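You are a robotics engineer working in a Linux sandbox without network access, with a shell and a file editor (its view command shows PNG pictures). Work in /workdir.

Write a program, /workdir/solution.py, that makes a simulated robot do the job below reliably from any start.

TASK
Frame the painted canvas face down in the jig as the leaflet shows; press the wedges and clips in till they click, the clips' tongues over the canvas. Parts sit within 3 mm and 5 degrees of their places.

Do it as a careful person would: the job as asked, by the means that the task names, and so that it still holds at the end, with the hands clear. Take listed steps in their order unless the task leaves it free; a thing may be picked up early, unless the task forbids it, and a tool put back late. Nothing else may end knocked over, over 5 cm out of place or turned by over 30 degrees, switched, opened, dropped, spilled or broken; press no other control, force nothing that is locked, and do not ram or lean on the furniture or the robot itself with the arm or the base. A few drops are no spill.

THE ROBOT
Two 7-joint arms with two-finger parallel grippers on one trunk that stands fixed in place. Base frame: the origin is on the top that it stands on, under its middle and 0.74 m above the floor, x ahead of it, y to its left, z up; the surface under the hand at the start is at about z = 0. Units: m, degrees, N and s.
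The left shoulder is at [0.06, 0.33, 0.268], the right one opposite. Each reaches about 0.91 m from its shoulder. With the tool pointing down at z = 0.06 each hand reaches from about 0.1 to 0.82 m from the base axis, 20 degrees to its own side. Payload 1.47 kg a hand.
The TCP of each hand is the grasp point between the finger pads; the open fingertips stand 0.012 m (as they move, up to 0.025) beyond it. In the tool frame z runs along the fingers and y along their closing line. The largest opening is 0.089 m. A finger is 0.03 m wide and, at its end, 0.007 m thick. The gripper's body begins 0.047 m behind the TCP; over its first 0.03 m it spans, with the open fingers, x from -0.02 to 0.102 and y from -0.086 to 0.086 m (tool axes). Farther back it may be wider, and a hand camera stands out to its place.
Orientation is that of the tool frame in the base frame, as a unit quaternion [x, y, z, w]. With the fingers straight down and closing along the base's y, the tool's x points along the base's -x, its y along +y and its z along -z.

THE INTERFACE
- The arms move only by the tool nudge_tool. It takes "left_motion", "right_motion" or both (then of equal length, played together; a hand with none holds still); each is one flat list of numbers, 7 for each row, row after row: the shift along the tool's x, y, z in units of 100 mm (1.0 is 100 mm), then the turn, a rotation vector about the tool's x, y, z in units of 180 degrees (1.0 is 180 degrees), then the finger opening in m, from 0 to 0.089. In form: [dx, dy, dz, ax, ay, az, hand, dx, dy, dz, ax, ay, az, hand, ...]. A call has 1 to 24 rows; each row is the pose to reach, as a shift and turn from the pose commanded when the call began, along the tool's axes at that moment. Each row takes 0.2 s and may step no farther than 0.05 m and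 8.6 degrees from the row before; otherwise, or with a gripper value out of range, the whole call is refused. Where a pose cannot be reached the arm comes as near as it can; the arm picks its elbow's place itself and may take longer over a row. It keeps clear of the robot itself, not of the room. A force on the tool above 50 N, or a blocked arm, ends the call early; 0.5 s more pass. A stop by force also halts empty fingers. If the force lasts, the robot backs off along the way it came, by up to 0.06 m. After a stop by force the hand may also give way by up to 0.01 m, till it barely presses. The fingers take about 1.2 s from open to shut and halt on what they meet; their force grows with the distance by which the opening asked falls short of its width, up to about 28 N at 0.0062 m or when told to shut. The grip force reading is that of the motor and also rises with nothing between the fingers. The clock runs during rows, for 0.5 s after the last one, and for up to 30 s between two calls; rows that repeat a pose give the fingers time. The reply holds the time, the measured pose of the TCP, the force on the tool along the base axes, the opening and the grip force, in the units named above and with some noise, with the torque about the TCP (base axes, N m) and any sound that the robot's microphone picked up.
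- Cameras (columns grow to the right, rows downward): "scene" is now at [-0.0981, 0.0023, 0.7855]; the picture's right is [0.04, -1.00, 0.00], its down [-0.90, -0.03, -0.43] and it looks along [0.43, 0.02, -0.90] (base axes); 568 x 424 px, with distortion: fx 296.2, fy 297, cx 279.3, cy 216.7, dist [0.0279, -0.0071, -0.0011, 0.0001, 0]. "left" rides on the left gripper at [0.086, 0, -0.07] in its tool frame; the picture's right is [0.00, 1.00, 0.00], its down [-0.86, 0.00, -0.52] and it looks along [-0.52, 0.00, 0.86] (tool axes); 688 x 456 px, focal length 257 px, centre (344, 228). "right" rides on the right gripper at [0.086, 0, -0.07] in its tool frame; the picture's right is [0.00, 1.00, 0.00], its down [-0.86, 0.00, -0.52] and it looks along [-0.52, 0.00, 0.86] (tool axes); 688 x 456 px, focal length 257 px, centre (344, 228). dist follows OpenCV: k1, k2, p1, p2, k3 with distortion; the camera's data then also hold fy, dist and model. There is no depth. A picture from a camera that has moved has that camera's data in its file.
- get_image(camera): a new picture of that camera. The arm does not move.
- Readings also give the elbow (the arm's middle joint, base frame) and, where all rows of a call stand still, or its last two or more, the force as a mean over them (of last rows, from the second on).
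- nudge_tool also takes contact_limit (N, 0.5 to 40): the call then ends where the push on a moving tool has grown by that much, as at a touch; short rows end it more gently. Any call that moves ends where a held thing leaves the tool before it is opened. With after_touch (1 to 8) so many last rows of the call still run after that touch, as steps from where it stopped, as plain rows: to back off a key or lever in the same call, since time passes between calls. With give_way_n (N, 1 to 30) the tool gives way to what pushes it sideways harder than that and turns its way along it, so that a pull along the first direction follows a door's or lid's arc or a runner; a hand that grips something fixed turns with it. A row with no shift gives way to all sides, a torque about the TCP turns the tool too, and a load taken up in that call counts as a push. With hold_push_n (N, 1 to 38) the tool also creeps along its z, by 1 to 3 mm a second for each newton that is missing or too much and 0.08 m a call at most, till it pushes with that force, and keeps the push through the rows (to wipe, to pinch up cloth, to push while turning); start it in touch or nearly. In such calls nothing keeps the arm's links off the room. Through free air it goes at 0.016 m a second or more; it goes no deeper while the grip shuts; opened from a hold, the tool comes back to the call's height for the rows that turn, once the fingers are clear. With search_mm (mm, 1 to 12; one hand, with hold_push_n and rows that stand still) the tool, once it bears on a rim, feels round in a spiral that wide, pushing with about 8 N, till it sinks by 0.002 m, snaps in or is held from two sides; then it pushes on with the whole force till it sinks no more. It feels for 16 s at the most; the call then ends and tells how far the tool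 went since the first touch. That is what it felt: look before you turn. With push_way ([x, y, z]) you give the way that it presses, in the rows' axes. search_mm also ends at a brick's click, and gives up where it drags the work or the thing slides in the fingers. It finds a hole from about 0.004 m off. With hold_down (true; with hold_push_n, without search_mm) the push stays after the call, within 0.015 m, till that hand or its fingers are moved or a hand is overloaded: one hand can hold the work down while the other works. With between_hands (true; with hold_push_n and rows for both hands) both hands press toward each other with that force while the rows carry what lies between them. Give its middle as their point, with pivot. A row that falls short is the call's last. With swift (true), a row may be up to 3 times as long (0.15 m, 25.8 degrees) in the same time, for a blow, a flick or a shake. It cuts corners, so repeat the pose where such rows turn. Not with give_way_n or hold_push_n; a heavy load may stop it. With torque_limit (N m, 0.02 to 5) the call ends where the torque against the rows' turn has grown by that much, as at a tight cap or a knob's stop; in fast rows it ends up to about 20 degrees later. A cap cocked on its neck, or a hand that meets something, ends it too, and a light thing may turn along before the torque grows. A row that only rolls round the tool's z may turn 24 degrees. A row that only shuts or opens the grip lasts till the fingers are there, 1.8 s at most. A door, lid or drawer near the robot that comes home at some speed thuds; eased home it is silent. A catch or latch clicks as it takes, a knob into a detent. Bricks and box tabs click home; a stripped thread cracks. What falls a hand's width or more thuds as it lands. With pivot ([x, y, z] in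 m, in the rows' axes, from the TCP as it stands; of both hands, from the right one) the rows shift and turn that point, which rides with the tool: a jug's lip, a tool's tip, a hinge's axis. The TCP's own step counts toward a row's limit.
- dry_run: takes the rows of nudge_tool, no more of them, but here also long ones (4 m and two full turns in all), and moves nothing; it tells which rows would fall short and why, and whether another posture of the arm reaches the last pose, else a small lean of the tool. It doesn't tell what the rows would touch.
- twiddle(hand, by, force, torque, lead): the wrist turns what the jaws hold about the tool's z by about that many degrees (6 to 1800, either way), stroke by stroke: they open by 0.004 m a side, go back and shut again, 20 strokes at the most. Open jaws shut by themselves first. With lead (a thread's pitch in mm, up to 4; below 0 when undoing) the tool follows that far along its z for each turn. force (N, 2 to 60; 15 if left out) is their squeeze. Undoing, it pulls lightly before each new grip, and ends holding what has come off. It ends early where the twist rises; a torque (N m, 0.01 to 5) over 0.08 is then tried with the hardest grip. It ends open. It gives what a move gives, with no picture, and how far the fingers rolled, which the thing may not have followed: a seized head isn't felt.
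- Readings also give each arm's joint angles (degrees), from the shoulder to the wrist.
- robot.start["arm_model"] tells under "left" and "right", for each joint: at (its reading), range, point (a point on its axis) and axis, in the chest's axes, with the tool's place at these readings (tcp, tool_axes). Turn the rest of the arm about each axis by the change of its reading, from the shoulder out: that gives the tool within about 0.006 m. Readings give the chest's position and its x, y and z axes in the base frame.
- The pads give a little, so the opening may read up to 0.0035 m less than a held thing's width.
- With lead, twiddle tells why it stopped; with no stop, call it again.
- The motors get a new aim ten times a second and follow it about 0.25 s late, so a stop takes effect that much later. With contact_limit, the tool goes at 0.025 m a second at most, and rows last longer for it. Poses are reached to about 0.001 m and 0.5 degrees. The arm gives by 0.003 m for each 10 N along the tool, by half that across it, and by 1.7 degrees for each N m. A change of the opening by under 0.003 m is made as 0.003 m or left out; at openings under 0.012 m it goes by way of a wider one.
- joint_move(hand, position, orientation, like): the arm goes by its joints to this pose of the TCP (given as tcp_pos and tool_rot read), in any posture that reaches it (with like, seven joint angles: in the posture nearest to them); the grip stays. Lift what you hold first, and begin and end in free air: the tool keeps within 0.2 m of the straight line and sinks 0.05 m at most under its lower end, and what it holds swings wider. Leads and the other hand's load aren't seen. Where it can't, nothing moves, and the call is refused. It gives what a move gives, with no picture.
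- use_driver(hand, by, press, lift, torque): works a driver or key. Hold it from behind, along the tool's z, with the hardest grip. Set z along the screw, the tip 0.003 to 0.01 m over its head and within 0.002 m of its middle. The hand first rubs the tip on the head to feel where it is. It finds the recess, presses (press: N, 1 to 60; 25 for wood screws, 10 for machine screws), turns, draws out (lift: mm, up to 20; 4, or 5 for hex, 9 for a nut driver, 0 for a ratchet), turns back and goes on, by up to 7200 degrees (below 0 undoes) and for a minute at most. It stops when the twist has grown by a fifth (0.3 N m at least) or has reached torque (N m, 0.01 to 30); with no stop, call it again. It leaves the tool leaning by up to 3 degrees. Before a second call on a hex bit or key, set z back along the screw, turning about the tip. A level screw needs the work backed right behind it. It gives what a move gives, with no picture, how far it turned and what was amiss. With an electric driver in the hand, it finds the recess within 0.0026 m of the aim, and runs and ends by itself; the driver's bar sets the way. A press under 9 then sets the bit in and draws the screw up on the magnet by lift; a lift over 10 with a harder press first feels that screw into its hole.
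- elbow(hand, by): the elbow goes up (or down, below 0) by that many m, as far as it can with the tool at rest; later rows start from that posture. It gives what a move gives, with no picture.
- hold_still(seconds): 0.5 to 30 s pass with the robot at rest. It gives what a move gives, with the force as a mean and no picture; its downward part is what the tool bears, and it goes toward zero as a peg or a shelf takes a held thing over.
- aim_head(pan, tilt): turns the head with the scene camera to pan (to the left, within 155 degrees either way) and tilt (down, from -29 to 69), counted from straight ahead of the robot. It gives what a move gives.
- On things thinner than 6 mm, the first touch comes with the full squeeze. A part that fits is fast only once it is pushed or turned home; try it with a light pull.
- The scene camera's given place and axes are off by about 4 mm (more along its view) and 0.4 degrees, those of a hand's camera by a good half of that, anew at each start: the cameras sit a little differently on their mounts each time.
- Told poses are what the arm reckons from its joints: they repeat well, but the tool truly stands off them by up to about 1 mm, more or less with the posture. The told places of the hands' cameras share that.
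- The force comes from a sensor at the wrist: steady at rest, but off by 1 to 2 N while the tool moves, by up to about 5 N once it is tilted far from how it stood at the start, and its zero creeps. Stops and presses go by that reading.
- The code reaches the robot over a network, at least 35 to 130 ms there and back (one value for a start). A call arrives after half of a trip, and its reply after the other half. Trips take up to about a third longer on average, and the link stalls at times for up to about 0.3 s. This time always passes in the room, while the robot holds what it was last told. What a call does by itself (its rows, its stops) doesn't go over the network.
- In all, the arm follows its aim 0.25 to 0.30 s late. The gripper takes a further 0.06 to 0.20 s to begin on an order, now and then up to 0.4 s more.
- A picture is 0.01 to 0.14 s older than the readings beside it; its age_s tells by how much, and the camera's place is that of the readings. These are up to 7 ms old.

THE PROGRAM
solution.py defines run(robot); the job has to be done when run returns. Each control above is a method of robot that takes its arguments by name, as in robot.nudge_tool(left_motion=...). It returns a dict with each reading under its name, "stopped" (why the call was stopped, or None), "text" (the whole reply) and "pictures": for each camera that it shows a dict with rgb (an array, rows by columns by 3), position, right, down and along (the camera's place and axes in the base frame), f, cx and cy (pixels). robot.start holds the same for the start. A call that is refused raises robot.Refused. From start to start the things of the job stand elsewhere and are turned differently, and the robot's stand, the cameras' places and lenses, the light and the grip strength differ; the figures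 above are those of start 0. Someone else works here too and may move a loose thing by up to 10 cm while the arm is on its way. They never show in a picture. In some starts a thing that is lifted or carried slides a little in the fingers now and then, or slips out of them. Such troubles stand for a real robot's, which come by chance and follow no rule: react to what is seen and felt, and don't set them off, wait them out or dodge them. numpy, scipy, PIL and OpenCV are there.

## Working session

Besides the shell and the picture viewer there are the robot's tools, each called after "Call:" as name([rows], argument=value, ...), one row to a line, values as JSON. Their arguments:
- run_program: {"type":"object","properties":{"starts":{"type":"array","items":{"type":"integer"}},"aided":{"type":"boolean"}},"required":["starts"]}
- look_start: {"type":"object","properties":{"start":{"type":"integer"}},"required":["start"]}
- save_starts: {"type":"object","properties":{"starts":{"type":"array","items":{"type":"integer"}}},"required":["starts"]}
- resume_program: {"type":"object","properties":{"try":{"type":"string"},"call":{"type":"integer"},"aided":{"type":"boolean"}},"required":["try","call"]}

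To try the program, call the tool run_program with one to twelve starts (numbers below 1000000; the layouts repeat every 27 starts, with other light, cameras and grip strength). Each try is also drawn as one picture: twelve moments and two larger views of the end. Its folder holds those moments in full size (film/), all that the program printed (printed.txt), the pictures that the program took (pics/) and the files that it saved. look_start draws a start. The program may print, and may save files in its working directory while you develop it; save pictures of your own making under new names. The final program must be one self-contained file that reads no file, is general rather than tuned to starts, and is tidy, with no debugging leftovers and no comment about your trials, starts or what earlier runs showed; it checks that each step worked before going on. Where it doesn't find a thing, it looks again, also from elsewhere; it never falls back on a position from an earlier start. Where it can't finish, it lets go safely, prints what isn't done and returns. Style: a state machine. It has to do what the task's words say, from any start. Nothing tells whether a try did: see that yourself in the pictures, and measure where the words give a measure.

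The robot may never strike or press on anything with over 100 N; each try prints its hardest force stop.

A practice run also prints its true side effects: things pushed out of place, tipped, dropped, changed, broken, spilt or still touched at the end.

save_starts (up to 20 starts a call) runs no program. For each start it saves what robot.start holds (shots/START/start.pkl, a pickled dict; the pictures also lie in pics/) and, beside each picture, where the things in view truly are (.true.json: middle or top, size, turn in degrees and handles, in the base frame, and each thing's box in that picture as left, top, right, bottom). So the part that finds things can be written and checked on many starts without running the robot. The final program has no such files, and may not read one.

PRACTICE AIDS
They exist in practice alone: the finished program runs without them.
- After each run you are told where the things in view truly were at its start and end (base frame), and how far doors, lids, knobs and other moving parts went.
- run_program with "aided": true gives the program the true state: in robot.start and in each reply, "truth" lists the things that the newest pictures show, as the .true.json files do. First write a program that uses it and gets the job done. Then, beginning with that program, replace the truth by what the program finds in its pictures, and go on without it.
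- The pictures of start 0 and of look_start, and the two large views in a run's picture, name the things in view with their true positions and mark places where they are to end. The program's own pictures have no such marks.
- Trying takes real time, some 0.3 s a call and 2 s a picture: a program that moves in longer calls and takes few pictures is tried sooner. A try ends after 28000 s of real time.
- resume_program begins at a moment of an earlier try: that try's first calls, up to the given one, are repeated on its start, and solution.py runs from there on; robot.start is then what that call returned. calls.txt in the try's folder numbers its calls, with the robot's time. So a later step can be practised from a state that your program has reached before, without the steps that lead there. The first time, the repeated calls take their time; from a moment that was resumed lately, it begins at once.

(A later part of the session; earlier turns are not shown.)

```bash
cd /workdir; cat src/g_job.py src/h_run.py
```

```text
# ------------------------------------------------------------------ the job

STEPS = ('moulding', 'wedge', 'canvas', 'clip')
SURVEY_HEIGHT = 420.0
TOUCH, CLICK_PUSHES = 3.0, (24.0, 32.0, 38.0)                                # N
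SEAT_PUSH = {'moulding': 6.0, 'wedge': 8.0, 'canvas': 3.0, 'clip': 8.0}     # N
# How far above its seat a part is when it stands on the seat's rim, and when it has surely gone in.
ON_RIM = {'moulding': STOP_TOP - PLATE_TOP, 'wedge': SEAT_RIM['wedge'], 'canvas': SEAT_RIM['canvas'], 'clip': PIN_LENGTH}
GONE_IN = {'moulding': 2.0, 'wedge': 6.2, 'canvas': 2.5, 'clip': 4.6}
# Where a part is tried around the place at which its seat was seen, along and across the camera's view.
TRIES = [(0, 0), (0, 0), (1.2, 0), (-1.2, 0), (0, 1.2), (0, -1.2), (2.4, 0), (-2.4, 0),
         (1.4, 1.4), (-1.4, -1.4), (-1.4, 1.4), (1.4, -1.4)]
# The same for a wedge, along and across the mitre: a pocket whose halves are offset leaves little room.
WEDGE_TRIES = [(0, 0), (0, 0), (0.6, 0), (-0.6, 0), (1.2, 0), (-1.2, 0), (0.3, 1.3), (-0.3, -1.3),
               (0.3, -1.3), (-0.3, 1.3), (1.9, 0), (-1.9, 0)]
MOST_TROUBLES, MOST_SWEEPS, MOST_PLANS = 60, 3, 400


class Job:
    """The state machine: each state is a method that returns the next one."""

    def __init__(self, robot):
        self.arms = [Arm(robot, name) for name in ('right', 'left')]
        self.scene = Scene(self.arms)
        self.planner = Planner(self.scene)
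        self.views = []         # the pictures taken before the cameras were calibrated
        self.move = None        # the pick and place under way
        self.origin = None      # the pose and the seat from which its part was taken
        self.held = None        # the pose of the part in the tool frame, while it is held
        self.site = None        # the arm's name and the tool pose that it is working toward
        self.leads = []         # lost parts, each once for every look that is still due at its last place
        self.spots = []         # the places of the bench that are still to be searched
        self.looked = []        # the places that were searched, each with the direction it was seen from
        self.tries = self.clicks = self.troubles = self.sweeps = self.plans = 0

    def run(self, state):
        while state:
            try:
                state = state()
            except Trouble as trouble:
                print('Trouble:', trouble)
                self.troubles += 1
                state = self.recover if self.troubles <= MOST_TROUBLES else self.give_up

    # -------------------------------------------------------------- motions that the states share

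    def go(self, arm, joints, pose=None):
        """Take an arm to a posture by a clear path, once the other arm is out of the way."""
        for other in self.arms:
            if other is not arm and np.abs(other.joints - other.home).max() > 0.3:
                self.travel(other, other.home)
        self.travel(arm, joints, pose)

    def travel(self, arm, joints, pose=None):
        loaded = self.held is not None and arm is self.move.arm
        outline = self.planner.outline(arm, (self.move.thing.shape, self.held) if loaded else None)
        route = self.planner.path(arm, joints, outline, [self.move.thing] if loaded else [], loaded)
        poses = list(arm.forward(route)[0])
        for posture, goal in zip(route, poses if pose is None else poses[:-1] + [pose]):
            reply = arm.swing(posture, goal)
            self.check_hold()
            if reply['stopped'] or arm.fell_short:
                raise Trouble(f'the {arm.name} arm did not get through: {reply["stopped"] or "it fell short"}')

    def go_above(self, arms, tools, width, without=(), hover=HOVER):
        """Go above the handiest and most upright of some tool poses; gives the arm and that pose."""
        sites = [(self.planner.site(arm, tool, width, without, hover), arm, tool) for arm in arms for tool in tools]
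        sites = [(site[0] + np.abs(site[1] - arm.joints).max() + 15 * np.linalg.norm(tool[:2, 2]), site[1], arm, tool)
                 for site, arm, tool in sites if site]
        if not sites:
            raise Trouble('no arm gets there')
        _, joints, arm, tool = min(sites, key=lambda site: site[0])
        self.site = (arm.name, tool)
        arm.grip(width)
        self.go(arm, joints, shift(z=hover) @ tool)
        return arm, tool

    def look_at(self, arms, spot, distances, avoid=()):
        """A picture of a spot by the first of these arms that can take one, or None."""
        for arm in arms * 2:
            viewpoint = self.planner.viewpoint(arm, spot, distances, avoid)
            if viewpoint:
                with contextlib.suppress(Trouble):
                    self.go(arm, *viewpoint)
                    return arm.look()
                self.planner.banned.append((arm.name, viewpoint[1]))
        return None

    def arms_near(self, spot):
        return sorted(self.arms, key=lambda arm: np.linalg.norm(arm.pose[:3, 3] - spot))

    def check_hold(self):
        if self.held is not None:
            arm, thing, pinch = self.move.arm, self.move.thing, self.move.grip.pinch
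            thing.pose = arm.pose @ self.held
            if not -4 - pinch.give < arm.width - pinch.width < 4 or 'left the tool' in (arm.reply['stopped'] or ''):
                self.held = self.site = None
                raise Trouble(f'the {thing.kind} is not in the fingers')

    def lower(self, arm, tool, force=TOUCH, step=1.0):
        """Go to a pose but stop at a touch; gives how far above that pose the tool ends."""
        arm.glide(tool, step=step, contact_limit=force)
        self.check_hold()
        if arm.fell_short:
            raise Trouble(f'the {arm.name} arm fell short')
        return arm.pose[2, 3] - tool[2, 3]

    def rise(self, arm, height):
        arm.glide(shift(z=height) @ arm.aim)
        self.check_hold()

    # -------------------------------------------------------------- getting to know the bench

    def survey(self):
        """Look over the whole bench from above with each hand, till the jig and the leaflet are found."""
        for arm in self.arms:
            if arm.pose[2, 3] < 330:
                self.rise(arm, 335 - arm.pose[2, 3])
            arm.grip(0)
        for x, arm in itertools.product((330, 230, 420), self.arms):
            for y in (-60, 190, 440):
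                camera = shift(x, arm.side * y, SURVEY_HEIGHT) @ turn(Z, -90 * arm.side) @ make_pose(np.c_[Y, X, -Z], 0)
                tool = camera @ inverse(arm.mount)
                for joints in arm.postures(tool)[:1]:
                    with contextlib.suppress(Trouble):
                        self.go(arm, joints, tool)
                        self.views.append(arm.look())
                        self.scene.find_landmarks(self.views[-1])
            if arm is self.arms[-1] and self.scene.one('jig') and self.scene.one('leaflet'):
                return self.calibrate
        return self.give_up

    def calibrate(self):
        """Measure each arm's height on the jig's plate and its camera's place against the jig."""
        jig, leaflet = self.scene.one('jig'), self.scene.one('leaflet')
        jig.pose, jig.seat = shift(z=-jig.pose[2, 3]) @ jig.pose, FIXED
        for arm in self.arms[::-1]:
            self.touch_plate(arm, jig)
            directions = []
            for distance, offset in ((250, 70 * Y), (180, -60 * X), (230, -70 * Y), (170, 30 * X)):
                view = self.look_at([arm], jig.middle + offset, (distance,), directions)
                if view:
                    self.views.append(view)
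                    directions.append(unit(view.eye - jig.middle - offset))
            pose = calibrate(arm, jig.pose, [view for view in self.views if view.arm is arm])
            if arm is self.arms[-1]:
                jig.pose = pose
            arm.revise(pose[:3, 3] - jig.pose[:3, 3])
            arm.slack = 4
        leaflet.pose[2, 3], leaflet.seen_from = 0, np.inf
        self.scene.things = [jig, leaflet]
        for view in self.views:
            view.mask_hand()
            self.scene.observe(view)
        self.views = []
        return self.choose

    def touch_plate(self, arm, jig):
        spot = shift(*jig.middle[:2], PLATE_TOP + tip_reach(0))
        tools = [spot @ turn(Z, heading) @ shift(along, 0, 1) @ DOWNWARD for heading in range(0, 360, 45) for along in (0, 40)]
        tool = self.go_above([arm], tools, 0, (), 20.0)[1]
        self.lower(arm, shift(z=4) @ tool, step=4.0)
        self.lower(arm, shift(z=-5) @ tool, 2.5)
        height = arm.pose[2, 3] - spot[2, 3]
        if arm.reply['stopped'] and abs(height) < 3:
            arm.revise(height * Z)
        self.rise(arm, 40)

    def search(self):
        """Look at one more spot: first where parts were lost, then all over the bench."""
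        if self.leads:
            lost = self.leads.pop(0)
            spot, sought = lost.middle * (1, 1, 0), lost.kind if lost.seat else None
        else:
            if not self.spots:
                self.sweeps += 1
                if self.sweeps > MOST_SWEEPS:
                    return self.give_up
                self.planner.banned, self.planner.set_aside = [], []
                self.spots = self.scene.sweep(self.step())
            spot, sought = self.spots.pop(0), self.step() if self.sweeps > 1 else None
        avoid = [direction for place, direction in self.looked[-40:] if np.linalg.norm(place - spot) < 80]
        view = self.look_at(self.arms_near(spot), spot, (230, 300, 180), avoid)
        if view:
            self.looked.append((spot, unit(view.eye - spot)))
            self.scene.observe(view, sought=sought)
        return self.choose

    # -------------------------------------------------------------- one pick and place

    def choose(self):
        """Plan the next move of the first step that is not done."""
        self.move = self.site = None
        self.plans += 1
        if self.plans > MOST_PLANS:
            return self.give_up
        if self.views or not self.scene.one('jig'):
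            return self.survey
        self.planner.forget()
        self.leads = [thing for thing in self.scene.lost * 3 + self.leads if thing.kind in self.scene.missing()]
        self.scene.lost = []
        if self.unpressed():
            return self.press
        if not self.step():
            return self.inspect
        if not self.leads:
            self.move = self.planner.next_move(self.step())
        return self.approach if self.move else self.search

    def step(self):
        """The kind of part whose turn it is."""
        return next((kind for kind in STEPS if self.undone(kind)), None)

    def undone(self, kind):
        """How many parts of a kind are not yet in their seats, or not yet pressed home."""
        return COUNTS[kind] - sum(thing.framed and (thing.clicked or kind not in SMALL) for thing in self.scene.of_kind(kind))

    def unpressed(self):
        return next((thing for thing in self.scene.things if thing.kind in SMALL and thing.framed and not thing.clicked), None)

    def approach(self):
        """Go above the part with open fingers and look at it closely."""
        move = self.move
        arm, thing, planned = move.arm, move.thing, move.thing.pose
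        self.site = (arm.name, planned @ move.grip.pose)
        arm.grip(move.grip.width + ELBOW_ROOM)
        self.go(arm, move.pick, shift(z=HOVER) @ planned @ move.grip.pose)
        self.scene.observe(arm.look(), wanted=thing)
        self.planner.forget()
        thing.pose = nearest_likeness(thing.kind, thing.pose, planned)
        distance, angle = apart(thing.pose, planned)
        if (thing in self.scene.things and distance < 10 and angle < 15
                and self.planner.site(arm, thing.pose @ move.grip.pose, move.grip.width, [thing])):
            return self.grasp
        self.planner.banned.append(self.site)
        return self.choose

    def grasp(self):
        """Come down around the part and shut the fingers, which square it up between them."""
        move = self.move
        arm, thing, tool = move.arm, move.thing, move.thing.pose @ move.grip.pose
        arm.glide(shift(z=HOVER - 15) @ tool)
        if self.lower(arm, tool, step=3.0) > 2.5:
            raise Trouble(f'the fingers met something above the {thing.kind}')
        if arm.reply['stopped']:
            self.rise(arm, 1.0)
        if thing.kind not in SMALL and has_shifted(thing.shape, thing.pose, arm.look()):
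            raise Trouble(f'the {thing.kind} has been moved')
        arm.grip(0, rest=5 if move.grip.pinch.give else 1)
        off = untwist(inverse(arm.pose) @ tool) * (1, 0, 1, 0, 1, 0)
        self.held, self.origin = twist(off) @ inverse(move.grip.pose), (thing.pose, thing.seat)
        thing.seat, self.clicks = IN_HAND, arm.clicks
        self.check_hold()
        return self.carry

    def carry(self):
        move, self.tries = self.move, 0
        self.site = (move.arm.name, shift(z=move.grip.short) @ move.target @ move.grip.pose)
        self.rise(move.arm, 30)
        self.go(move.arm, move.place, shift(z=HOVER) @ self.site[1])
        return self.sight

    def sight(self):
        """Look at the part in the fingers and at the place where it is to go."""
        move = self.move
        arm, thing = move.arm, move.thing
        view = arm.look()
        before, support = self.held, 1.0
        if thing.kind == 'canvas':
            slid, support = fit_held(thing.shape.squeezed(self.held, arm.width / move.grip.width), np.eye(4), view)
            self.held = slid @ self.held
        elif not move.grip.pinch.rough:
            self.held, support = fit_held(thing.shape, self.held, view)
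        print('held', thing.kind, d6(before, self.held), round(support, 2), 'err', arm.error)
        if support < 0.3:
            self.held = before
            if self.origin:
                raise Trouble(f'the {thing.kind} is not held as it should be')
        thing.pose = view.tool @ self.held
        if move.seat and move.seat[0] != 'block':
            self.scene.locate(view)
            move.target = nearest_likeness(thing.kind, self.scene.seat_pose(move.seat), move.target)
        else:
            self.scene.observe(view)
            if move.seat:
                if not self.scene.one('block'):
                    raise Trouble('the block has gone')
                self.scene.refit(self.scene.one('block'), view, spread_of((3, 3, 0), (0, 0, 2)))
                move.target = make_pose(move.target[:3, :3], self.scene.seat_pose(move.seat)[:3, 3])
        if not move.seat:
            return self.set_down
        return self.feel if thing.kind in SMALL else self.insert

    def feel(self):
        """Touch the rim of the seat with the part, to learn how far it stands out of the fingers."""
        move = self.move
        arm, thing = move.arm, move.thing
        tool = shift(*7 * arm.pose[:2, 1], ON_RIM[thing.kind]) @ move.target @ inverse(self.held)
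        arm.glide(shift(z=12) @ tool)
        early = self.lower(arm, shift(z=-6) @ tool, 2.0) - 6
        print('feel', round(early, 1), arm.force)
        if not arm.reply['stopped'] or early > 10:
            raise Trouble(f'the rim of the seat for the {thing.kind} is not where it was seen')
        ray = unit(thing.middle - (arm.pose @ arm.mount)[:3, 3])
        self.held = inverse(arm.pose) @ shift(*ray[:2] * early / max(-ray[2], 0.5), -early) @ arm.pose @ self.held
        self.rise(arm, 6)
        return self.insert

    def insert(self):
        """Lower the part into its seat; where it stays on the rim, lift it and try close by."""
        move = self.move
        arm, kind = move.arm, move.thing.kind
        tool = move.target @ inverse(self.held)
        tries, axis = (WEDGE_TRIES, move.target[:3, 0]) if kind == 'wedge' else (TRIES, tool[:3, 1])
        along, across = tries[self.tries]
        tool = shift(*along * np.cross(axis, Z) + across * axis) @ tool
        if kind == 'moulding':
            outward = shift(*-4 * move.target[:3, 1])
            arm.swing(arm.joints, shift(z=28) @ outward @ tool)
            self.lower(arm, shift(z=ON_RIM[kind] + 1.4) @ outward @ tool, step=3.0)
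            self.lower(arm, shift(z=ON_RIM[kind] + 1.4) @ tool, 10)
        else:
            arm.swing(arm.joints, shift(z=ON_RIM[kind] + 7) @ tool)
        gap = self.lower(arm, shift(z=move.grip.short - 1) @ tool, SEAT_PUSH[kind]) + move.grip.short - 1
        print('gap', kind, move.seat, self.tries, round(gap, 1), round(move.grip.short, 1), arm.force)
        if gap < GONE_IN[kind]:
            return self.square if kind == 'wedge' else self.release
        self.rise(arm, ON_RIM[kind] + 20 - gap)
        self.tries += 1
        if self.tries == len(TRIES) or gap > ON_RIM[kind] + 4 and self.tries > 1:
            self.scene.snags.append(move.seat)
            raise Trouble(f'the {kind} does not go into its seat')
        return self.sight if self.tries % 4 == 1 else self.insert

    def square(self):
        """Draw the corner into the jig's stops by its wedge, which lines up the pockets of the other corners."""
        move, scene = self.move, self.scene
        for number in (move.seat[1], (move.seat[1] + 1) % 4):
            scene.seated(('moulding', number)).pose = scene.seat_pose(('moulding', number))
        move.target = nearest_likeness('wedge', scene.seat_pose(move.seat), move.target)
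        outward = unit((move.target[:3, 3] - scene.one('jig').middle) * (1, 1, 0))
        way = (move.target[:3, 3] + 0.8 * outward - move.thing.pose[:3, 3]) * (1, 1, 0)
        self.lower(move.arm, shift(*way) @ move.arm.aim, 4.0, 0.5)
        print('square', way, move.arm.force, move.arm.reply['stopped'])
        return self.release

    def set_down(self):
        """Put the part down on the mat."""
        move = self.move
        tool = move.target @ inverse(self.held)
        move.arm.glide(shift(z=25) @ tool)
        self.lower(move.arm, shift(z=-3) @ tool, step=2.0)
        return self.release

    def release(self):
        move = self.move
        arm, thing = move.arm, move.thing
        self.held, thing.pose, thing.seat, thing.seen_from = None, move.target, move.seat, np.inf
        if thing.framed:
            self.spots, self.sweeps, thing.failures = [], 0, 0
        thing.clicked, thing.perched = thing.framed and arm.clicks > self.clicks, thing.perched and not self.origin
        arm.grip(move.grip.width + ELBOW_ROOM)
        self.rise(arm, HOVER)
        return self.check

    def check(self):
        """See whether the part has stayed where it was put; a wedge is felt when it is pressed."""
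        thing = self.move.thing
        if thing.loose:
            self.scene.observe(self.move.arm.look())
            print('put', thing in self.scene.things, d6(self.move.target, thing.pose), round(thing.score, 2))
        elif thing.kind != 'wedge':
            view = self.move.arm.look()
            self.scene.locate(view)
            if not self.scene.sits(thing, view) and not thing.clicked:
                thing.seat, thing.perched = None, True
                self.scene.observe(view)
                raise Trouble(f'the {thing.kind} does not sit in its place')
        return self.choose

    def press(self):
        """Press a wedge or a clip home with the shut fingertips, till it clicks."""
        thing = self.unpressed()
        top = thing.pose @ shift(z=WEDGE_HEIGHT if thing.kind == 'wedge' else CLIP_TOP)
        tools = [top @ shift(z=1) @ turn(Z, heading) @ turn(Y, lean) @ DOWNWARD
                 @ shift(np.sign(lean) * (FINGER_HALF - 0.5), 0, -tip_reach(0))
                 for lean in LEANS for heading in range(0, 360, 30)]
        arm, tool = self.go_above(self.arms, tools, 0, [thing], 15.0)
        clicks = arm.clicks
        gap = self.lower(arm, shift(z=-4) @ tool, 2.0) - 3
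        print('touch', round(gap, 1))
        if not arm.reply['stopped']:
            self.scene.lose(thing)
            raise Trouble(f'the {thing.kind} is not in its seat')
        if gap > GONE_IN[thing.kind] + 0.5 or thing.failures > 4:
            thing.pose, thing.seat, thing.perched, thing.failures = shift(z=gap) @ thing.pose, None, True, 0
            raise Trouble(f'the {thing.kind} does not go home')
        for force in CLICK_PUSHES:
            if arm.clicks == clicks:
                arm.glide(arm.aim, rest=8, hold_push_n=force, push_way=(-arm.aim[2, :3]).tolist())
                print(force, round(arm.pose[2, 3] - tool[2, 3] + 1, 1), arm.force, arm.clicks - clicks)
        thing.clicked = arm.clicks > clicks or arm.pose[2, 3] < tool[2, 3] - 0.5
        self.rise(arm, HOVER + 12)
        if not thing.clicked:
            thing.failures += 2
            raise Trouble(f'the {thing.kind} did not click')
        return self.choose

    def inspect(self):
        """Look the finished frame over from several sides, till every part has been seen in its place."""
        unseen, directions = [thing for thing in self.scene.things if thing.framed], []
        middle = self.scene.one('jig').middle
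        for _ in range(4):
            view = self.look_at(self.arms_near(middle), middle, (220, 260), directions) if unseen else None
            if view:
                directions.append(unit(view.eye - middle))
                self.scene.locate(view)
                unseen = [thing for thing in unseen if not self.scene.sits(thing, view)]
        for thing in unseen:
            print(f'Not sure that {thing.kind} {thing.seat[1] + 1} sits in its place.')
        return self.leave

    # -------------------------------------------------------------- when things go wrong, and the end

    def recover(self):
        """Get the hands clear; a part in the fingers is put back, and one that fell is sought."""
        move = self.move
        if self.site:
            self.planner.banned.append(self.site)
        self.site = None
        if move:
            move.thing.failures += 1
        if self.held is not None and self.origin:
            (move.target, move.seat), move.place, self.origin = self.origin, move.pick, None
            return self.carry
        if move and move.thing.seat == IN_HAND:
            self.move = self.held = None
            self.scene.lose(move.thing)
            self.let_go(move.arm, move.grip.width + ELBOW_ROOM)
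        for arm in self.arms:
            if arm.pose[2, 3] < 100:
                self.rise(arm, 110 - arm.pose[2, 3])
        if move:
            self.scene.observe(move.arm.look())
        return self.choose

    def let_go(self, arm, opening):
        """Set whatever is between the fingers down where it is, and open them."""
        if arm.asked == 0 and arm.width > 2:
            self.lower(arm, shift(z=tip_reach(arm.width) - arm.pose[2, 3]) @ arm.aim, step=3.0)
        arm.grip(max(opening, arm.width + ELBOW_ROOM))

    def give_up(self):
        """Let go safely and tell what is not done."""
        print('Not done:', ', '.join(f'{self.undone(kind)} of {COUNTS[kind]} {kind}' for kind in STEPS if self.undone(kind)))
        self.held = None
        for arm in self.arms:
            with contextlib.suppress(Trouble):
                self.let_go(arm, 0)
                self.rise(arm, max(150 - arm.pose[2, 3], 0))
        return self.leave

    def leave(self):
        """Take both hands away from the work."""
        for arm in self.arms:
            with contextlib.suppress(Trouble):
                self.travel(arm, arm.home)
        return None


def run(robot):
    job = Job(robot)
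    job.run(job.survey)
```

```bash
cd /workdir; cat src/d_arm.py src/e_scene.py
```

```text
# ------------------------------------------------------------------ the arms

SWIVELS = np.radians([0, 30, -30, 60, -60, 90, -90])
LINK_RADII = np.array([85, 65, 65, 75, 62, 60, 58, 56, 54, 54, 48, 48, 48], float)
HAND_BALLS, HAND_RADII = np.array([(0, 0, -110), (32.0, 0, -100), (0, 0, -20)]), np.array([60.0, 90.0, 60.0])
RADII = np.r_[LINK_RADII, HAND_RADII]
# How far the balls of one arm stay from those of the other; the robot itself insists on about this much.
ARM_GAPS = RADII[:, None] + RADII + 10
ARM_GAPS[:-2, :-2] = np.maximum(ARM_GAPS[:-2, :-2], 182)
ARM_GAPS[-3:, 0] = HAND_RADII + 140
OWN_GAPS = RADII[8:, None] + RADII[:2]      # the same between an arm's wrist and hand and its own shoulder
OWN_GAPS[2:, 0] = ARM_GAPS[10:, 0]
DOWNWARD = turn(Y, 180)


class Arm:
    """One arm: its kinematics, its latest readings and the calls that move it."""

    def __init__(self, robot, name):
        self.robot, self.name = robot, name
        start = robot.start
        model, chest = start['arm_model'][name], np.array(start['chest position'])
        self.zero, self.limits = np.radians(model['at']), np.radians(model['range'])
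        self.pivots, self.axes = 1000 * (model['point'] + chest), unit(np.array(model['axis']))
        self.crosses = np.cross(np.eye(3), self.axes[:, None])
        self.zero_pose = make_pose(Rotation.from_matrix(np.transpose(model['tool_axes'])).as_matrix(),
                                   1000 * (model['tcp'] + chest))
        self.base, self.sense = self.pivots[0] * (1, 1, 0), np.sign(self.axes[0, 2])
        self.side = np.sign(self.base[1])
        self.error = np.zeros(3)        # how far the told TCP stands off the true one
        self.clicks, self.fell_short = 0, False
        self.note(start)
        self.aim = self.pose            # the pose that was last commanded; rows count from it
        self.asked = min(self.width, WIDEST)
        self.mount = inverse(self.pose) @ camera_pose(start['pictures'][name])
        self.correction, self.slack = np.eye(4), 10
        self.gains = white_balance(start['pictures'][name]['rgb'])
        self.home = self.postures(shift(300, 620 * self.side, 330) @ turn(Z, 180 + 50 * self.side) @ DOWNWARD)[0]

    def note(self, reply):
        self.reply = reply
        self.pose = make_pose(Rotation.from_quat(reply[self.name + '_tool_rot']).as_matrix(),
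                              1000 * np.array(reply[self.name + '_tcp_pos']) - self.error)
        self.joints = np.radians(reply[self.name + '_joint angles'])
        self.width = 1000 * reply[self.name + '_grip_width']
        self.force = np.array(reply[self.name + '_ft_force'])
        self.clicks += 'snap' in reply.get('heard', '') or 'click' in reply.get('heard', '')
        return reply

    def forward(self, joints):
        """The tool poses, joint pivots and joint axes for rows of joint angles in radians."""
        poses = np.tile(np.eye(4), (len(joints), 1, 1))
        rotation, offset = poses[:, :3, :3], poses[:, :3, 3]
        pivots, axes = [], []
        for angle, pivot, axis, cross in zip((joints - self.zero).T, self.pivots, self.axes, self.crosses):
            pivots.append(rotation @ pivot + offset)
            axes.append(rotation @ axis)
            angle = angle[:, None, None]
            rotation[:] = rotation @ (np.eye(3) + np.sin(angle) * cross + (1 - np.cos(angle)) * (cross @ cross))
            offset[:] = pivots[-1] - rotation @ pivot
        return poses @ self.zero_pose, np.stack(pivots, axis=1), np.stack(axes, axis=1)

    def solve(self, goals, seeds):
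        """Joint angles near the seeds, with the third joint kept, and whether each reaches its goal."""
        joints, moving = np.array(seeds, float), [0, 1, 3, 4, 5, 6]
        for _ in range(25):
            poses, pivots, axes = self.forward(joints)
            twists = np.cross(poses[:, :3, :3], goals[..., :3, :3], axis=-2).sum(axis=2) / 2
            error = np.c_[goals[..., :3, 3] - poses[:, :3, 3], 300 * twists]
            if np.abs(error).max() < 0.05:
                break
            rows = np.concatenate([np.cross(axes, poses[:, None, :3, 3] - pivots), 300 * axes], 2)[:, moving]
            step = np.linalg.solve(rows @ rows.transpose(0, 2, 1) + 30 * np.eye(6), rows @ error[..., None])[..., 0]
            joints[:, moving] += step / np.maximum(1, np.abs(step).max(axis=1, keepdims=True) / 0.5)
        facing = (poses[:, :3, :3] * goals[..., :3, :3]).sum(axis=(1, 2)) > 2
        return joints, facing & (np.abs(error).max(axis=1) < 0.5)

    def comfortable(self, joints):
        """Whether postures keep off the joint limits, the stretched elbow and the straight wrist."""
        margin = np.minimum(joints - self.limits[:, 0], self.limits[:, 1] - joints).min(axis=-1)
        return (margin > math.radians(5)) & (joints[..., 3] > 0.6) & (np.abs(joints[..., 5]) > 0.25)

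    def postures(self, goal):
        """The comfortable postures that put the tool at the goal, the upright elbow first."""
        wrist = apply(goal, (0, 0, -250)) - self.base
        upright = align(goal[:3, 2], -Z) @ goal
        bearing, heading = math.atan2(wrist[1], wrist[0]), math.atan2(-upright[0, 1], upright[1, 1])
        seeds = [(self.sense * bearing - 0.8 * swivel, 0, swivel, 2.2, 0, 0.9,
                  self.sense * (bearing - heading) + np.pi) for swivel in SWIVELS]
        joints, reached = self.solve(goal, seeds)
        joints = (joints + np.pi) % (2 * np.pi) - np.pi
        return joints[reached & self.comfortable(joints)]

    def balls(self, joints):
        """The tool poses, and the centres of balls that cover the links and then the hand."""
        poses, pivots, axes = self.forward(joints)
        shoulder, elbow, wrist = pivots[:, 1], pivots[:, 3], pivots[:, 4]
        back = axes[:, 4] * np.sign(((elbow - wrist) * axes[:, 4]).sum(axis=1, keepdims=True))
        centres = ([shoulder + share * (elbow - shoulder) for share in (0, 0.35, 0.7, 1)]
                   + [wrist + length * back for length in (320, 240, 160, 80)]
                   + [wrist + side * axes[:, 5] for side in (-35, 35)])
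        in_tool = np.r_[[(0, 0, -270), (0, 0, -225), (0, 0, -180)], HAND_BALLS]
        return poses, np.concatenate([np.stack(centres, axis=1), apply_many(poses, in_tool)], axis=1)

    def glide(self, *goals, step=20.0, rest=1, **options):
        """Move the tool in straight lines through the goals, in one call."""
        start, marks = inverse(self.aim), [np.zeros(6)]
        for goal in goals:
            first, last = marks[-1], untwist(start @ goal)
            count = max(np.linalg.norm((last - first)[:3]) / step, np.linalg.norm((last - first)[3:]) / 0.13, 1)
            count = min(math.ceil(count), (24 - rest) // len(goals))
            marks += [first + (last - first) * (k + 1) / count for k in range(count)]
        rows = [np.r_[mark[:3] / 100, mark[3:] / np.pi, self.asked / 1000] for mark in marks[1:] + marks[-1:] * rest]
        return self._call(self.robot.nudge_tool, goals[-1], **{self.name + '_motion': np.ravel(rows).tolist()}, **options)

    def swing(self, joints, pose, splits=2):
        """Go by the joints to a posture, which puts the tool at this pose; if refused, in shorter stages."""
        with contextlib.suppress(Trouble):
            return self._call(self.robot.joint_move, pose, hand=self.name,
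                              position=((pose[:3, 3] + self.error) / 1000).tolist(),
                              orientation=Rotation.from_matrix(pose[:3, :3]).as_quat().tolist(),
                              like=np.degrees(joints).tolist())
        if not splits:
            return self.glide(pose, contact_limit=10.0)
        halfway = (self.joints + joints) / 2
        reply = self.swing(halfway, self.forward(halfway[None])[0][0], splits - 1)
        return reply if reply['stopped'] else self.swing(joints, pose, splits - 1)

    def revise(self, error):
        """Take a newly measured offset of the told TCP into account."""
        self.error, self.pose, self.aim = self.error + error, shift(*-error) @ self.pose, shift(*-error) @ self.aim

    def grip(self, opening, rest=0):
        self.asked = float(np.clip(opening, 0, WIDEST))
        return self.glide(self.aim, rest=rest)

    def look(self):
        view = View(self, self.robot.get_image(camera=self.name)['pictures'][self.name])
        self.pose = view.tool
        return view

    def _call(self, control, goal, **arguments):
        try:
            reply = self.note(control(**arguments))
        except self.robot.Refused as refusal:
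            raise Trouble(f'the {self.name} arm refused a move: {refusal}') from refusal
        if reply['stopped']:
            way = goal[:3, 3] - self.aim[:3, 3]
            share = np.clip((self.pose[:3, 3] - self.aim[:3, 3]) @ way / max(way @ way, 1e-6), 0, 1)
            goal = self.aim @ twist(share * untwist(inverse(self.aim) @ goal))
        distance, angle = apart(self.pose, goal)
        self.aim = self.pose if distance > 1.5 or angle > 1 else goal
        self.fell_short = not reply['stopped'] and (distance > 3 or angle > 3)
        return reply


# ------------------------------------------------------------------ what stands on the bench

COUNTS = {'leaflet': 1, 'jig': 1, 'canvas': 1, 'block': 1, 'moulding': 4, 'clip': 4, 'wedge': 4}
COLOURS = {'leaflet': 'white', 'jig': 'dark', 'canvas': 'white', 'block': 'wood', 'moulding': 'wood',
           'clip': 'lighter', 'wedge': 'darker', 'pad': 'dark'}
SMALL = ('clip', 'wedge')
# The directions, in a part's own frame, that can point up when it lies still.
RESTS = {'clip': [Y, -Y, -Z, X, unit(np.array([-15.5, 0, 27]))], 'wedge': [Z, -Z, Y, X]}
GOOD_MATCH = 0.45
MAP_STEP = 5.0
TOLERANCE = {'moulding': 2.8, 'wedge': 2.8, 'canvas': 3.2, 'clip': 2.2}     # how far a corner may seem off its place
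IN_HAND, FIXED = ('hand', 0), ('bench', 0)


def rectangle(x0, x1, y0, y1):
    return [(x0, y0), (x1, y0), (x1, y1), (x0, y1)]


def square(half):
    return rectangle(-half, half, -half, half)


# Large things as seen from above: a height, the headings to try, and patches that have
# (1) or lack (-1) the thing's colour, painted in this order.
PLANS = {
    'leaflet': (0, range(-40, 41, 3), [(rectangle(-30, 20, -240, 240), -1), (rectangle(0, 20, -211, 211), 1)]),
    'jig': (PLATE_TOP, range(0, 90, 3), [(square(150), -1), (square(124), 1)]),
    'canvas': (21, range(0, 90, 5), [(square(100), -1), (square(76), 1), (square(51), -1), (square(42), 0)]),
    'moulding': (BACK_TOP, range(0, 180, 4), [(rectangle(-118, 118, -33, 33), -1), (rectangle(-95, 95, -17, 17), 1)]),
}


@dataclass(eq=False)
class Thing:
    kind: str
    pose: np.ndarray
    score: float = 0.0
    seen_from: float = np.inf       # the distance of the look that gave its pose
    seat: tuple = None              # where it has been put: see Scene.seat_pose, IN_HAND and FIXED
    clicked: bool = False
    failures: int = 0
    perched: bool = False           # whether it lies on something else than the mat, perhaps aslant

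    @property
    def shape(self):
        return SHAPES[self.kind]

    @property
    def middle(self):
        return apply(self.pose, self.shape.middle)

    @property
    def loose(self):
        return self.seat is None or self.seat[0] == 'block'

    @property
    def framed(self):
        return self.seat is not None and self.seat[0] == self.kind

    @property
    def merit(self):
        """Its score, less for a toppled wedge, which the shadow of an upright one can resemble."""
        return self.score - 0.15 * (self.kind == 'wedge' and self.pose[2, 2] < 0.9)

    def distance(self, points):
        return self.shape.coarse.moved(self.pose).distance(points).min()


def resting(kind, up, height=0.0):
    """The pose of a part that lies at this height with that direction up, its middle over the origin."""
    shape, pose = SHAPES[kind], align(up, Z)
    middle = apply(pose, shape.middle)
    return shift(-middle[0], -middle[1], height - apply(pose, shape.corners)[:, 2].min()) @ pose


def skin_in_view(kind, pose, view, screens):
    """The pixels of a thing's surface that a picture shows, which of them face up, and their share."""
    shape = SHAPES[kind]
    every = max(1, len(shape.skin) // 500)
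    points, normals = apply(pose, shape.skin[::every]), shape.skin_normals[::every] @ pose[:3, :3].T
    facing = (unit(view.eye - points) * normals).sum(axis=1) > 0.2
    facing[facing] = ~shape.solids.moved(pose).hide(points[facing], view.eye)
    points, normals = points[facing], normals[facing]
    shown = view.shows(points, screens)
    return view.project(points[shown])[0], normals[shown, 2] > 0.45, shown.sum() / max(len(shown), 1)


def mat_around(kind, pose, view, screens):
    """How much of the bench just around a thing's foot looks like the mat."""
    corners = apply(pose, SHAPES[kind].corners)
    outline = cv2.convexHull(corners[corners[:, 2] < 45, :2].astype(np.float32))[:, 0].astype(float)
    sides = np.roll(outline, -1, axis=0) - outline
    outward = unit(sides)[:, ::-1] * (1, -1) * (24 if kind == 'canvas' else 9)
    points = np.concatenate([start + out + np.arange(0, 1, 8 / max(np.linalg.norm(side), 8))[:, None] * side
                             for start, out, side in zip(outline, outward, sides)])
    points = np.c_[points, np.full(len(points), 0.5)]
    points = points[view.shows(points, [SHAPES[kind].coarse.moved(pose), *screens])]
    return (view.at(view.mat, view.project(points)[0]).sum() + 1) / (len(points) + 1)


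def match_score(kind, pose, view, screens):
    """How well edges bear a thing out, from 0 to 1, how well its colour does, and how much is in view."""
    pixels, on_top, share = skin_in_view(kind, pose, view, screens)
    if not on_top.any():
        return 0.0, 0.0, 0.0
    solid = 1 - view.at(view.colours['mat'], pixels).mean()
    coloured = min(1.0, view.at(view.colours[COLOURS[kind]], pixels[on_top]).mean() / 0.6)
    return edge_support(SHAPES[kind], pose, view, screens) * solid, coloured, share


def template_poses(kind, view, unknown, count):
    """The likeliest poses of a large thing, from a map of the picture as if seen from above."""
    height, headings, patches = PLANS[kind]
    cells = np.arange(-560, 561, MAP_STEP)
    origin = view.ground(view.centre, height)
    points = origin + np.stack([*np.meshgrid(cells, cells), np.zeros((len(cells),) * 2)], axis=-1)
    pixels, depth = view.project(points)
    evidence = (2 * view.colours[COLOURS[kind]] - 1) * unknown - (view.free & ~unknown) * 0.5
    chart = sample_image(evidence.astype(np.float32), pixels) * (depth > 20)
    half = int(max(np.linalg.norm(patch, axis=1).max() for patch, _ in patches) / MAP_STEP) + 1
    answers = []
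    for heading in headings:
        stencil = np.zeros((2 * half + 1,) * 2, np.float32)
        for patch, value in patches:
            corners = np.array(patch) @ turn(Z, heading)[:2, :2].T / MAP_STEP + half
            cv2.fillPoly(stencil, [np.rint(16 * corners).astype(np.int32)], value, shift=4)
< truncated lines 283-402 >
...  return [(pose, seat, 4.0 * self.snags.count(seat))
                for seat in seats for pose in likenesses(kind, self.seat_pose(seat))
                if all(other.distance(apply(shift(z=lift) @ pose, thing.shape.skin)) > -2.5
                       for other in loose for lift in (0, 8, 16))]

    def stations(self, thing, pose, moves_left):
        """The (pose, seat, cost) of places where a part can be put down to be gripped anew."""
        kind, places = thing.kind, []
        if kind == 'clip' and self.one('block') and pose[2, 2] < 0.95:
            for hole in range(len(BLOCK_HOLES)):
                seat = self.seat_pose(('block', hole))
                if all(other is thing or other.kind == 'block' or other.distance(seat[None, :3, 3] + 6 * Z) > 32
                       for other in self.things):
                    places += [(seat @ turn(Z, heading), ('block', hole), 0.0) for heading in range(0, 360, 30)]
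        ups = [up for up in RESTS.get(kind, [Z])[:4] if moves_left > 1 or up[2] > 0.95]
        return places + self.mat_places(thing, ups)

    def mat_places(self, thing, ups):
        """The (pose, seat, cost) of ways to lay a part on bare mat with one of these directions up."""
        return [(shift(*spot) @ turn(Z, heading) @ resting(thing.kind, up), None, 2 + 0.3 * rank)
                for rank, spot in enumerate(self.free_spots(thing, thing.shape.radius + 30) if ups else [])
                for up in ups for heading in range(0, 360, 45)]

    def free_spots(self, thing, radius):
        """A few spots of bare mat, well apart and within easy reach, the handiest for both arms first."""
        bare = self.on_mat & (self.solids([thing]).distance(self.cells + 2 * Z) > 0)
        grid = bare.reshape(len(np.unique(self.cells[:, 0])), -1).astype(np.uint8)
        room = 20 * cv2.distanceTransform(np.pad(grid, 1), cv2.DIST_L2, 5)[1:-1, 1:-1].ravel() - 10
        strains = [np.maximum(np.abs(np.linalg.norm(self.cells - arm.base, axis=1) - 450) - 160, 0) for arm in self.arms]
        costs = np.sum(strains, axis=0) + np.linalg.norm(self.cells - self.one('jig').middle, axis=1) / 5
        costs[(room < radius) | (self.solids([thing]).distance(self.cells + 2 * Z) < 0.7 * radius)] = np.inf
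        spots = []
        while len(spots) < 5 and np.isfinite(costs.min()):
            spots.append(self.cells[costs.argmin()])
            costs[np.linalg.norm(self.cells - spots[-1], axis=1) < 120] = np.inf
        return spots

    def sweep(self, kind):
        """Spots from which to see the loose parts of a kind again and then the whole mat, row by row."""
        mat = self.cells[self.on_mat]
        grid = [np.array([x, y, 0.0]) for k, y in enumerate(range(-720, 721, 240)) for x in (130, 330, 530)[::(-1) ** k]]
        return ([thing.middle * (1, 1, 0) for thing in self.of_kind(kind) if thing.loose]
                + [spot for spot in grid if not len(mat) or np.linalg.norm(mat - spot, axis=1).min() < 90])

    @staticmethod
    def carries(thing, tool):
        """Whether the hand works on top of this thing, so that it may come very close to it."""
        return thing.kind == 'block' and thing.distance(apply(tool, [(0, 0, 25)])) < 18 and tool[2, 3] > BLOCK_TOP + 12

    def solids(self, without=()):
        return Solids.joined([self.fixed] + [thing.shape.coarse.moved(thing.pose)
                                             for thing in self.things if thing not in without])

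    def screens(self, *without):
        """What may hide a thing from the camera: everything else."""
        return [self.solids(without)]

    def obstacles(self, without=()):
        """What the arms must avoid; till the leaflet is found, it may stand anywhere."""
        unseen = [] if self.one('leaflet') else [Solids.around([box((-100, 900), (-1200, 1200), (0, 262))])]
        return Solids.joined([self.solids(without)] + unseen)

    def find_landmarks(self, view):
        """Look for the jig and the leaflet with a camera whose true place is not known yet."""
        for kind in ('leaflet', 'jig'):
            if not self.one(kind):
                self._find_large(kind, view, FLOATING)

    def locate(self, view):
        """Correct the arm's told position against the jig and the frame, then the mouldings in it."""
        framed, moved = [thing for thing in self.of_kind('moulding') if thing.framed], np.zeros(6)
        for reach in (6, 4, 3, 2):
            found = [match_edges(view, thing.shape, thing.pose, reach, self.screens(thing))
                     for thing in framed + [self.one('jig')]]
            step = edge_step(found, [edges.jacobian(np.eye(4)) for edges in found],
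                             spread_of((0.5, 0.5, 0.1), (0, 0, 0)), moved, reach)
            moved += step
            view.arm.revise(step[:3])
        for thing in framed:
            self.refit(thing, view, SETTLED)

    def refit(self, thing, view, spread):
        thing.pose = fit_pose(thing.shape, thing.pose, [view], spread, (6, 4, 3, 2, 2), self.screens(thing))

    def sits(self, thing, view):
        """Whether a part is in its seat, for all that a picture shows."""
        screens, corners = self.screens(thing), thing.shape.corners
        pose = fit_pose(thing.shape, thing.pose, [view], screens=screens)
        seat = nearest_likeness(thing.kind, self.seat_pose(thing.seat), pose)
        score, _, share = match_score(thing.kind, pose, view, screens)
        off = np.linalg.norm((apply(pose, corners) - apply(seat, corners))[:, :2], axis=1).max()
        print('sits', thing.kind, d6(seat, pose), round(off, 1), round(score, 2), round(share, 2))
        return share < 0.25 or score > 0.3 and off <= TOLERANCE[thing.kind]

    def lose(self, thing):
        if thing in self.things:
            self.things.remove(thing)
            self.lost.append(thing)

    def observe(self, view, wanted=None, sought=None):
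        """Update the loose things that a picture shows, drop those that have gone and add new ones.

        The wanted thing stays only if the picture bears it out. A missing part of the sought kind
        is also looked for on top of other things.
        """
        doubted = [thing for thing in self.things if thing.loose and self._in_doubt(thing, view)]
        self.things = [thing for thing in self.things if thing not in doubted]
        known = len(self.things)
        for kind in PLANS:
            if any(COLOURS[other] == 'wood' if kind == 'moulding' else other == kind for other in self.missing()):
                self._find_large(kind, view)
        while self._find_small(view):
            pass
        found = self.things[known:]
        for thing in doubted:
            self._settle(thing, view, found, thing is wanted)
        if sought in self.missing():
            (self._find_perched if sought in SMALL else self._find_large)(sought, view, TUMBLED)
        shown = view.shows(self.cells, self.screens()) & (np.linalg.norm(self.cells - view.eye, axis=1) < 650)
        self.on_mat[shown] = view.at(view.mat, view.project(self.cells[shown])[0]) > 0.5

    def _in_doubt(self, thing, view):
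        """Whether a thing is sought anew: as it is not where it was, or is small and now seen from nearer."""
        distance = np.linalg.norm(thing.middle - view.eye)
        share = skin_in_view(thing.kind, thing.pose, view, self.screens(thing))[2]
        if distance > 600 or share < 0.4:
            return False
        if thing.kind in SMALL and not thing.seat and share > 0.7 and distance / share < 0.8 * thing.seen_from:
            return True
        return self._track(thing, view, self.screens(thing)) < GOOD_MATCH

    def _track(self, thing, view, screens):
        """Fit a thing near its known pose and give the score; a good fit from near enough is kept."""
        distance = np.linalg.norm(thing.middle - view.eye)
        wide = int(np.clip(1200 / distance, 3, 9))
        pose = fit_pose(thing.shape, thing.pose, [view], TUMBLED if thing.perched else LYING, (wide, wide, 3, 2, 2), screens)
        score, _, share = match_score(thing.kind, pose, view, screens)
        if score >= GOOD_MATCH and (distance < 1.2 * share * thing.seen_from or apart(pose, thing.pose)[0] > distance / 80):
            thing.pose, thing.score, thing.seen_from = pose, score, distance / share
        return score

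    def _settle(self, thing, view, found, strict):
        """Decide whether a doubted thing is one of those just found, is as it was, or has gone."""
        rivals = [new for new in found if new.distance(thing.middle[None]) < 4 or new.kind == thing.kind
                  and (np.linalg.norm(new.middle - thing.middle) < thing.shape.radius or COUNTS[new.kind] == 1)]
        rival = min(rivals, key=lambda new: np.linalg.norm(new.middle - thing.middle), default=None)
        screens = self.screens(rival)
        pixels = skin_in_view(thing.kind, thing.pose, view, screens)[0]
        score = self._track(thing, view, screens)
        if rival:
            found.remove(rival)
            better = rival.merit > thing.merit - thing.score + score or score < GOOD_MATCH - 0.1
            if better and rival.kind != thing.kind:
                return self.lost.append(thing)
            if better:
                vars(thing).update(vars(rival), failures=thing.failures)
            self.things.remove(rival)
        elif score < GOOD_MATCH and thing.kind != 'leaflet' and (
                strict or thing.kind in SMALL and score < 0.25 and np.linalg.norm(thing.middle - view.eye) < 320
                or view.at(view.colours['mat'], pixels).sum() >= 0.4 * len(pixels)):
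            return self.lost.append(thing)
        return self.things.append(thing)

    def _unknown(self, view, grow, kinds=SHAPES):
        """The pixels that no known thing of these kinds accounts for."""
        unknown = view.free & ~view.silhouette(self.posts, np.eye(4))
        for thing in self.things:
            if thing.kind in kinds:
                unknown &= ~view.silhouette(thing.shape.corner_sets, thing.pose, grow)
        return unknown

    def _best(self, trials, view, reaches, spread):
        """Fit each (kind, pose) and keep the best as a new thing, if the picture bears it out."""
        screens, found = self.screens(), []
        for kind, pose in trials:
            shape = SHAPES[kind]
            pose = fit_pose(shape, pose, [view], spread, reaches, screens)
            score, coloured, share = match_score(kind, pose, view, screens)
            if (score * coloured > GOOD_MATCH and share > (0.3 if kind == 'leaflet' else 0.55)
                    and mat_around(kind, pose, view, screens) > (0.6 if kind in SMALL else 0.45)
                    and (kind not in SMALL or screens[0].distance(apply(pose, shape.points[::5])).min() > -2.5)):
                found.append(Thing(kind, pose, score * coloured, perched=spread is TUMBLED))
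                found[-1].seen_from = np.linalg.norm(found[-1].middle - view.eye) / share
        best = max(found, key=lambda thing: thing.merit, default=None)
        if best:
            self.things.append(best)
        return best

    def _lift(self, points):
        """How far these points have to rise to be clear of all things."""
        lifts = np.arange(0, 50, 1.0)
        sunk = self.solids().distance(points + lifts[:, None, None] * Z).min(axis=1) < -0.5
        return lifts[sunk].max() + 1 if sunk.any() else 0.0

    def _find_large(self, kind, view, spread=LYING):
        alike = [other for other in SHAPES if COLOURS[other] == COLOURS[kind]] + ['canvas', 'leaflet']
        unknown = self._unknown(view, 1, alike)
        for pose in template_poses(kind, view, unknown, 2 * COUNTS[kind] + 3):
            pixels = skin_in_view(kind, pose, view, ())[0]
            if len(pixels) and view.at(unknown, pixels).mean() > 0.6:
                trials = [(kind, pose)]
                if kind == 'moulding':
                    trials = [('block', pose)] + [(kind, pose @ half @ shift(along, -17))
                                                  for half in QUARTERS[::2] for along in (-8, 8)]
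                if spread is TUMBLED:
                    ray = (view.eye - pose[:3, 3]) / view.eye[2]
                    trials = [(kind, shift(*share * ray * self._lift(apply(pose, SHAPES[kind].skin[::9]))) @ pose)
                              for kind, pose in trials for share in (0, 0.5, 1)]
                reaches = (12, 10, 8, 5, 4, 3, 2) if kind == 'leaflet' or spread is TUMBLED else (6, 5, 4, 3, 2)
                found = self._best(trials, view, reaches, spread)
                if found and kind == 'canvas' and not self.of_kind('pad'):
                    self.things.append(Thing('pad', shift(z=-PAD_TOP) @ found.pose, seat=FIXED))
                if found:
                    unknown = self._unknown(view, 1, alike)

    def _find_small(self, view):
        """Try each blob on the mat that no known thing accounts for; tells whether one may hold a further part."""
        evidence, more = ((1 - 2 * view.mat) * self._unknown(view, 2)).astype(np.float32), False
        for pixel, blob, area in blobs(view, evidence > 0):
            kinds = [kind for kind, least in (('clip', 0.08), ('wedge', 0.7))
                     if view.colours[COLOURS[kind]][blob].mean() > least]
            trials = [(kind, pose) for kind in kinds for pose in small_poses(kind, view, evidence, pixel, 0.0)]
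            found = self._best(trials, view, (3, 3, 2, 2), LYING)
            if found:
                left = blob & ~view.silhouette(found.shape.corner_sets, found.pose, 2)
                more |= 70 < area * left.sum() / blob.sum() < 0.8 * area
        return more

    def _find_perched(self, kind, view, spread):
        """Look for a small part on top of other things, where a picture has edges that they don't have."""
        unknown = self._unknown(view, 2, ('leaflet', *SMALL)).astype(np.uint8)
        for thing in self.things:
            points = apply(thing.pose, thing.shape.points[thing.shape.edges_seen(apply(inverse(thing.pose), view.eye))[0]])
            for pixel in view.project(points[view.shows(points, self.screens(thing))])[0]:
                cv2.circle(unknown, np.rint(pixel).astype(int), 4, 0, -1)
        evidence = ((1 - 2 * view.plain) * unknown).astype(np.float32)
        marks = cv2.morphologyEx((evidence > 0).astype(np.uint8), cv2.MORPH_OPEN, np.ones((4, 4), np.uint8))
        for pixel, _, _ in blobs(view, cv2.morphologyEx(marks, cv2.MORPH_CLOSE, np.ones((11, 11), np.uint8))):
            if kind in self.missing():
                spot = view.ground(pixel, 8 + self._lift(view.ground(pixel, 25)[None] * (1, 1, 0)))
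                heights = {self._lift((spot * (1, 1, 0) + offset)[None]) for offset in box((-8, 0, 8), (-8, 0, 8), (0.6,))}
                trials = [(kind, pose) for height in heights for pose in small_poses(kind, view, evidence, pixel, height)]
                self._best(trials, view, (4, 3, 3, 2, 2), spread)
```

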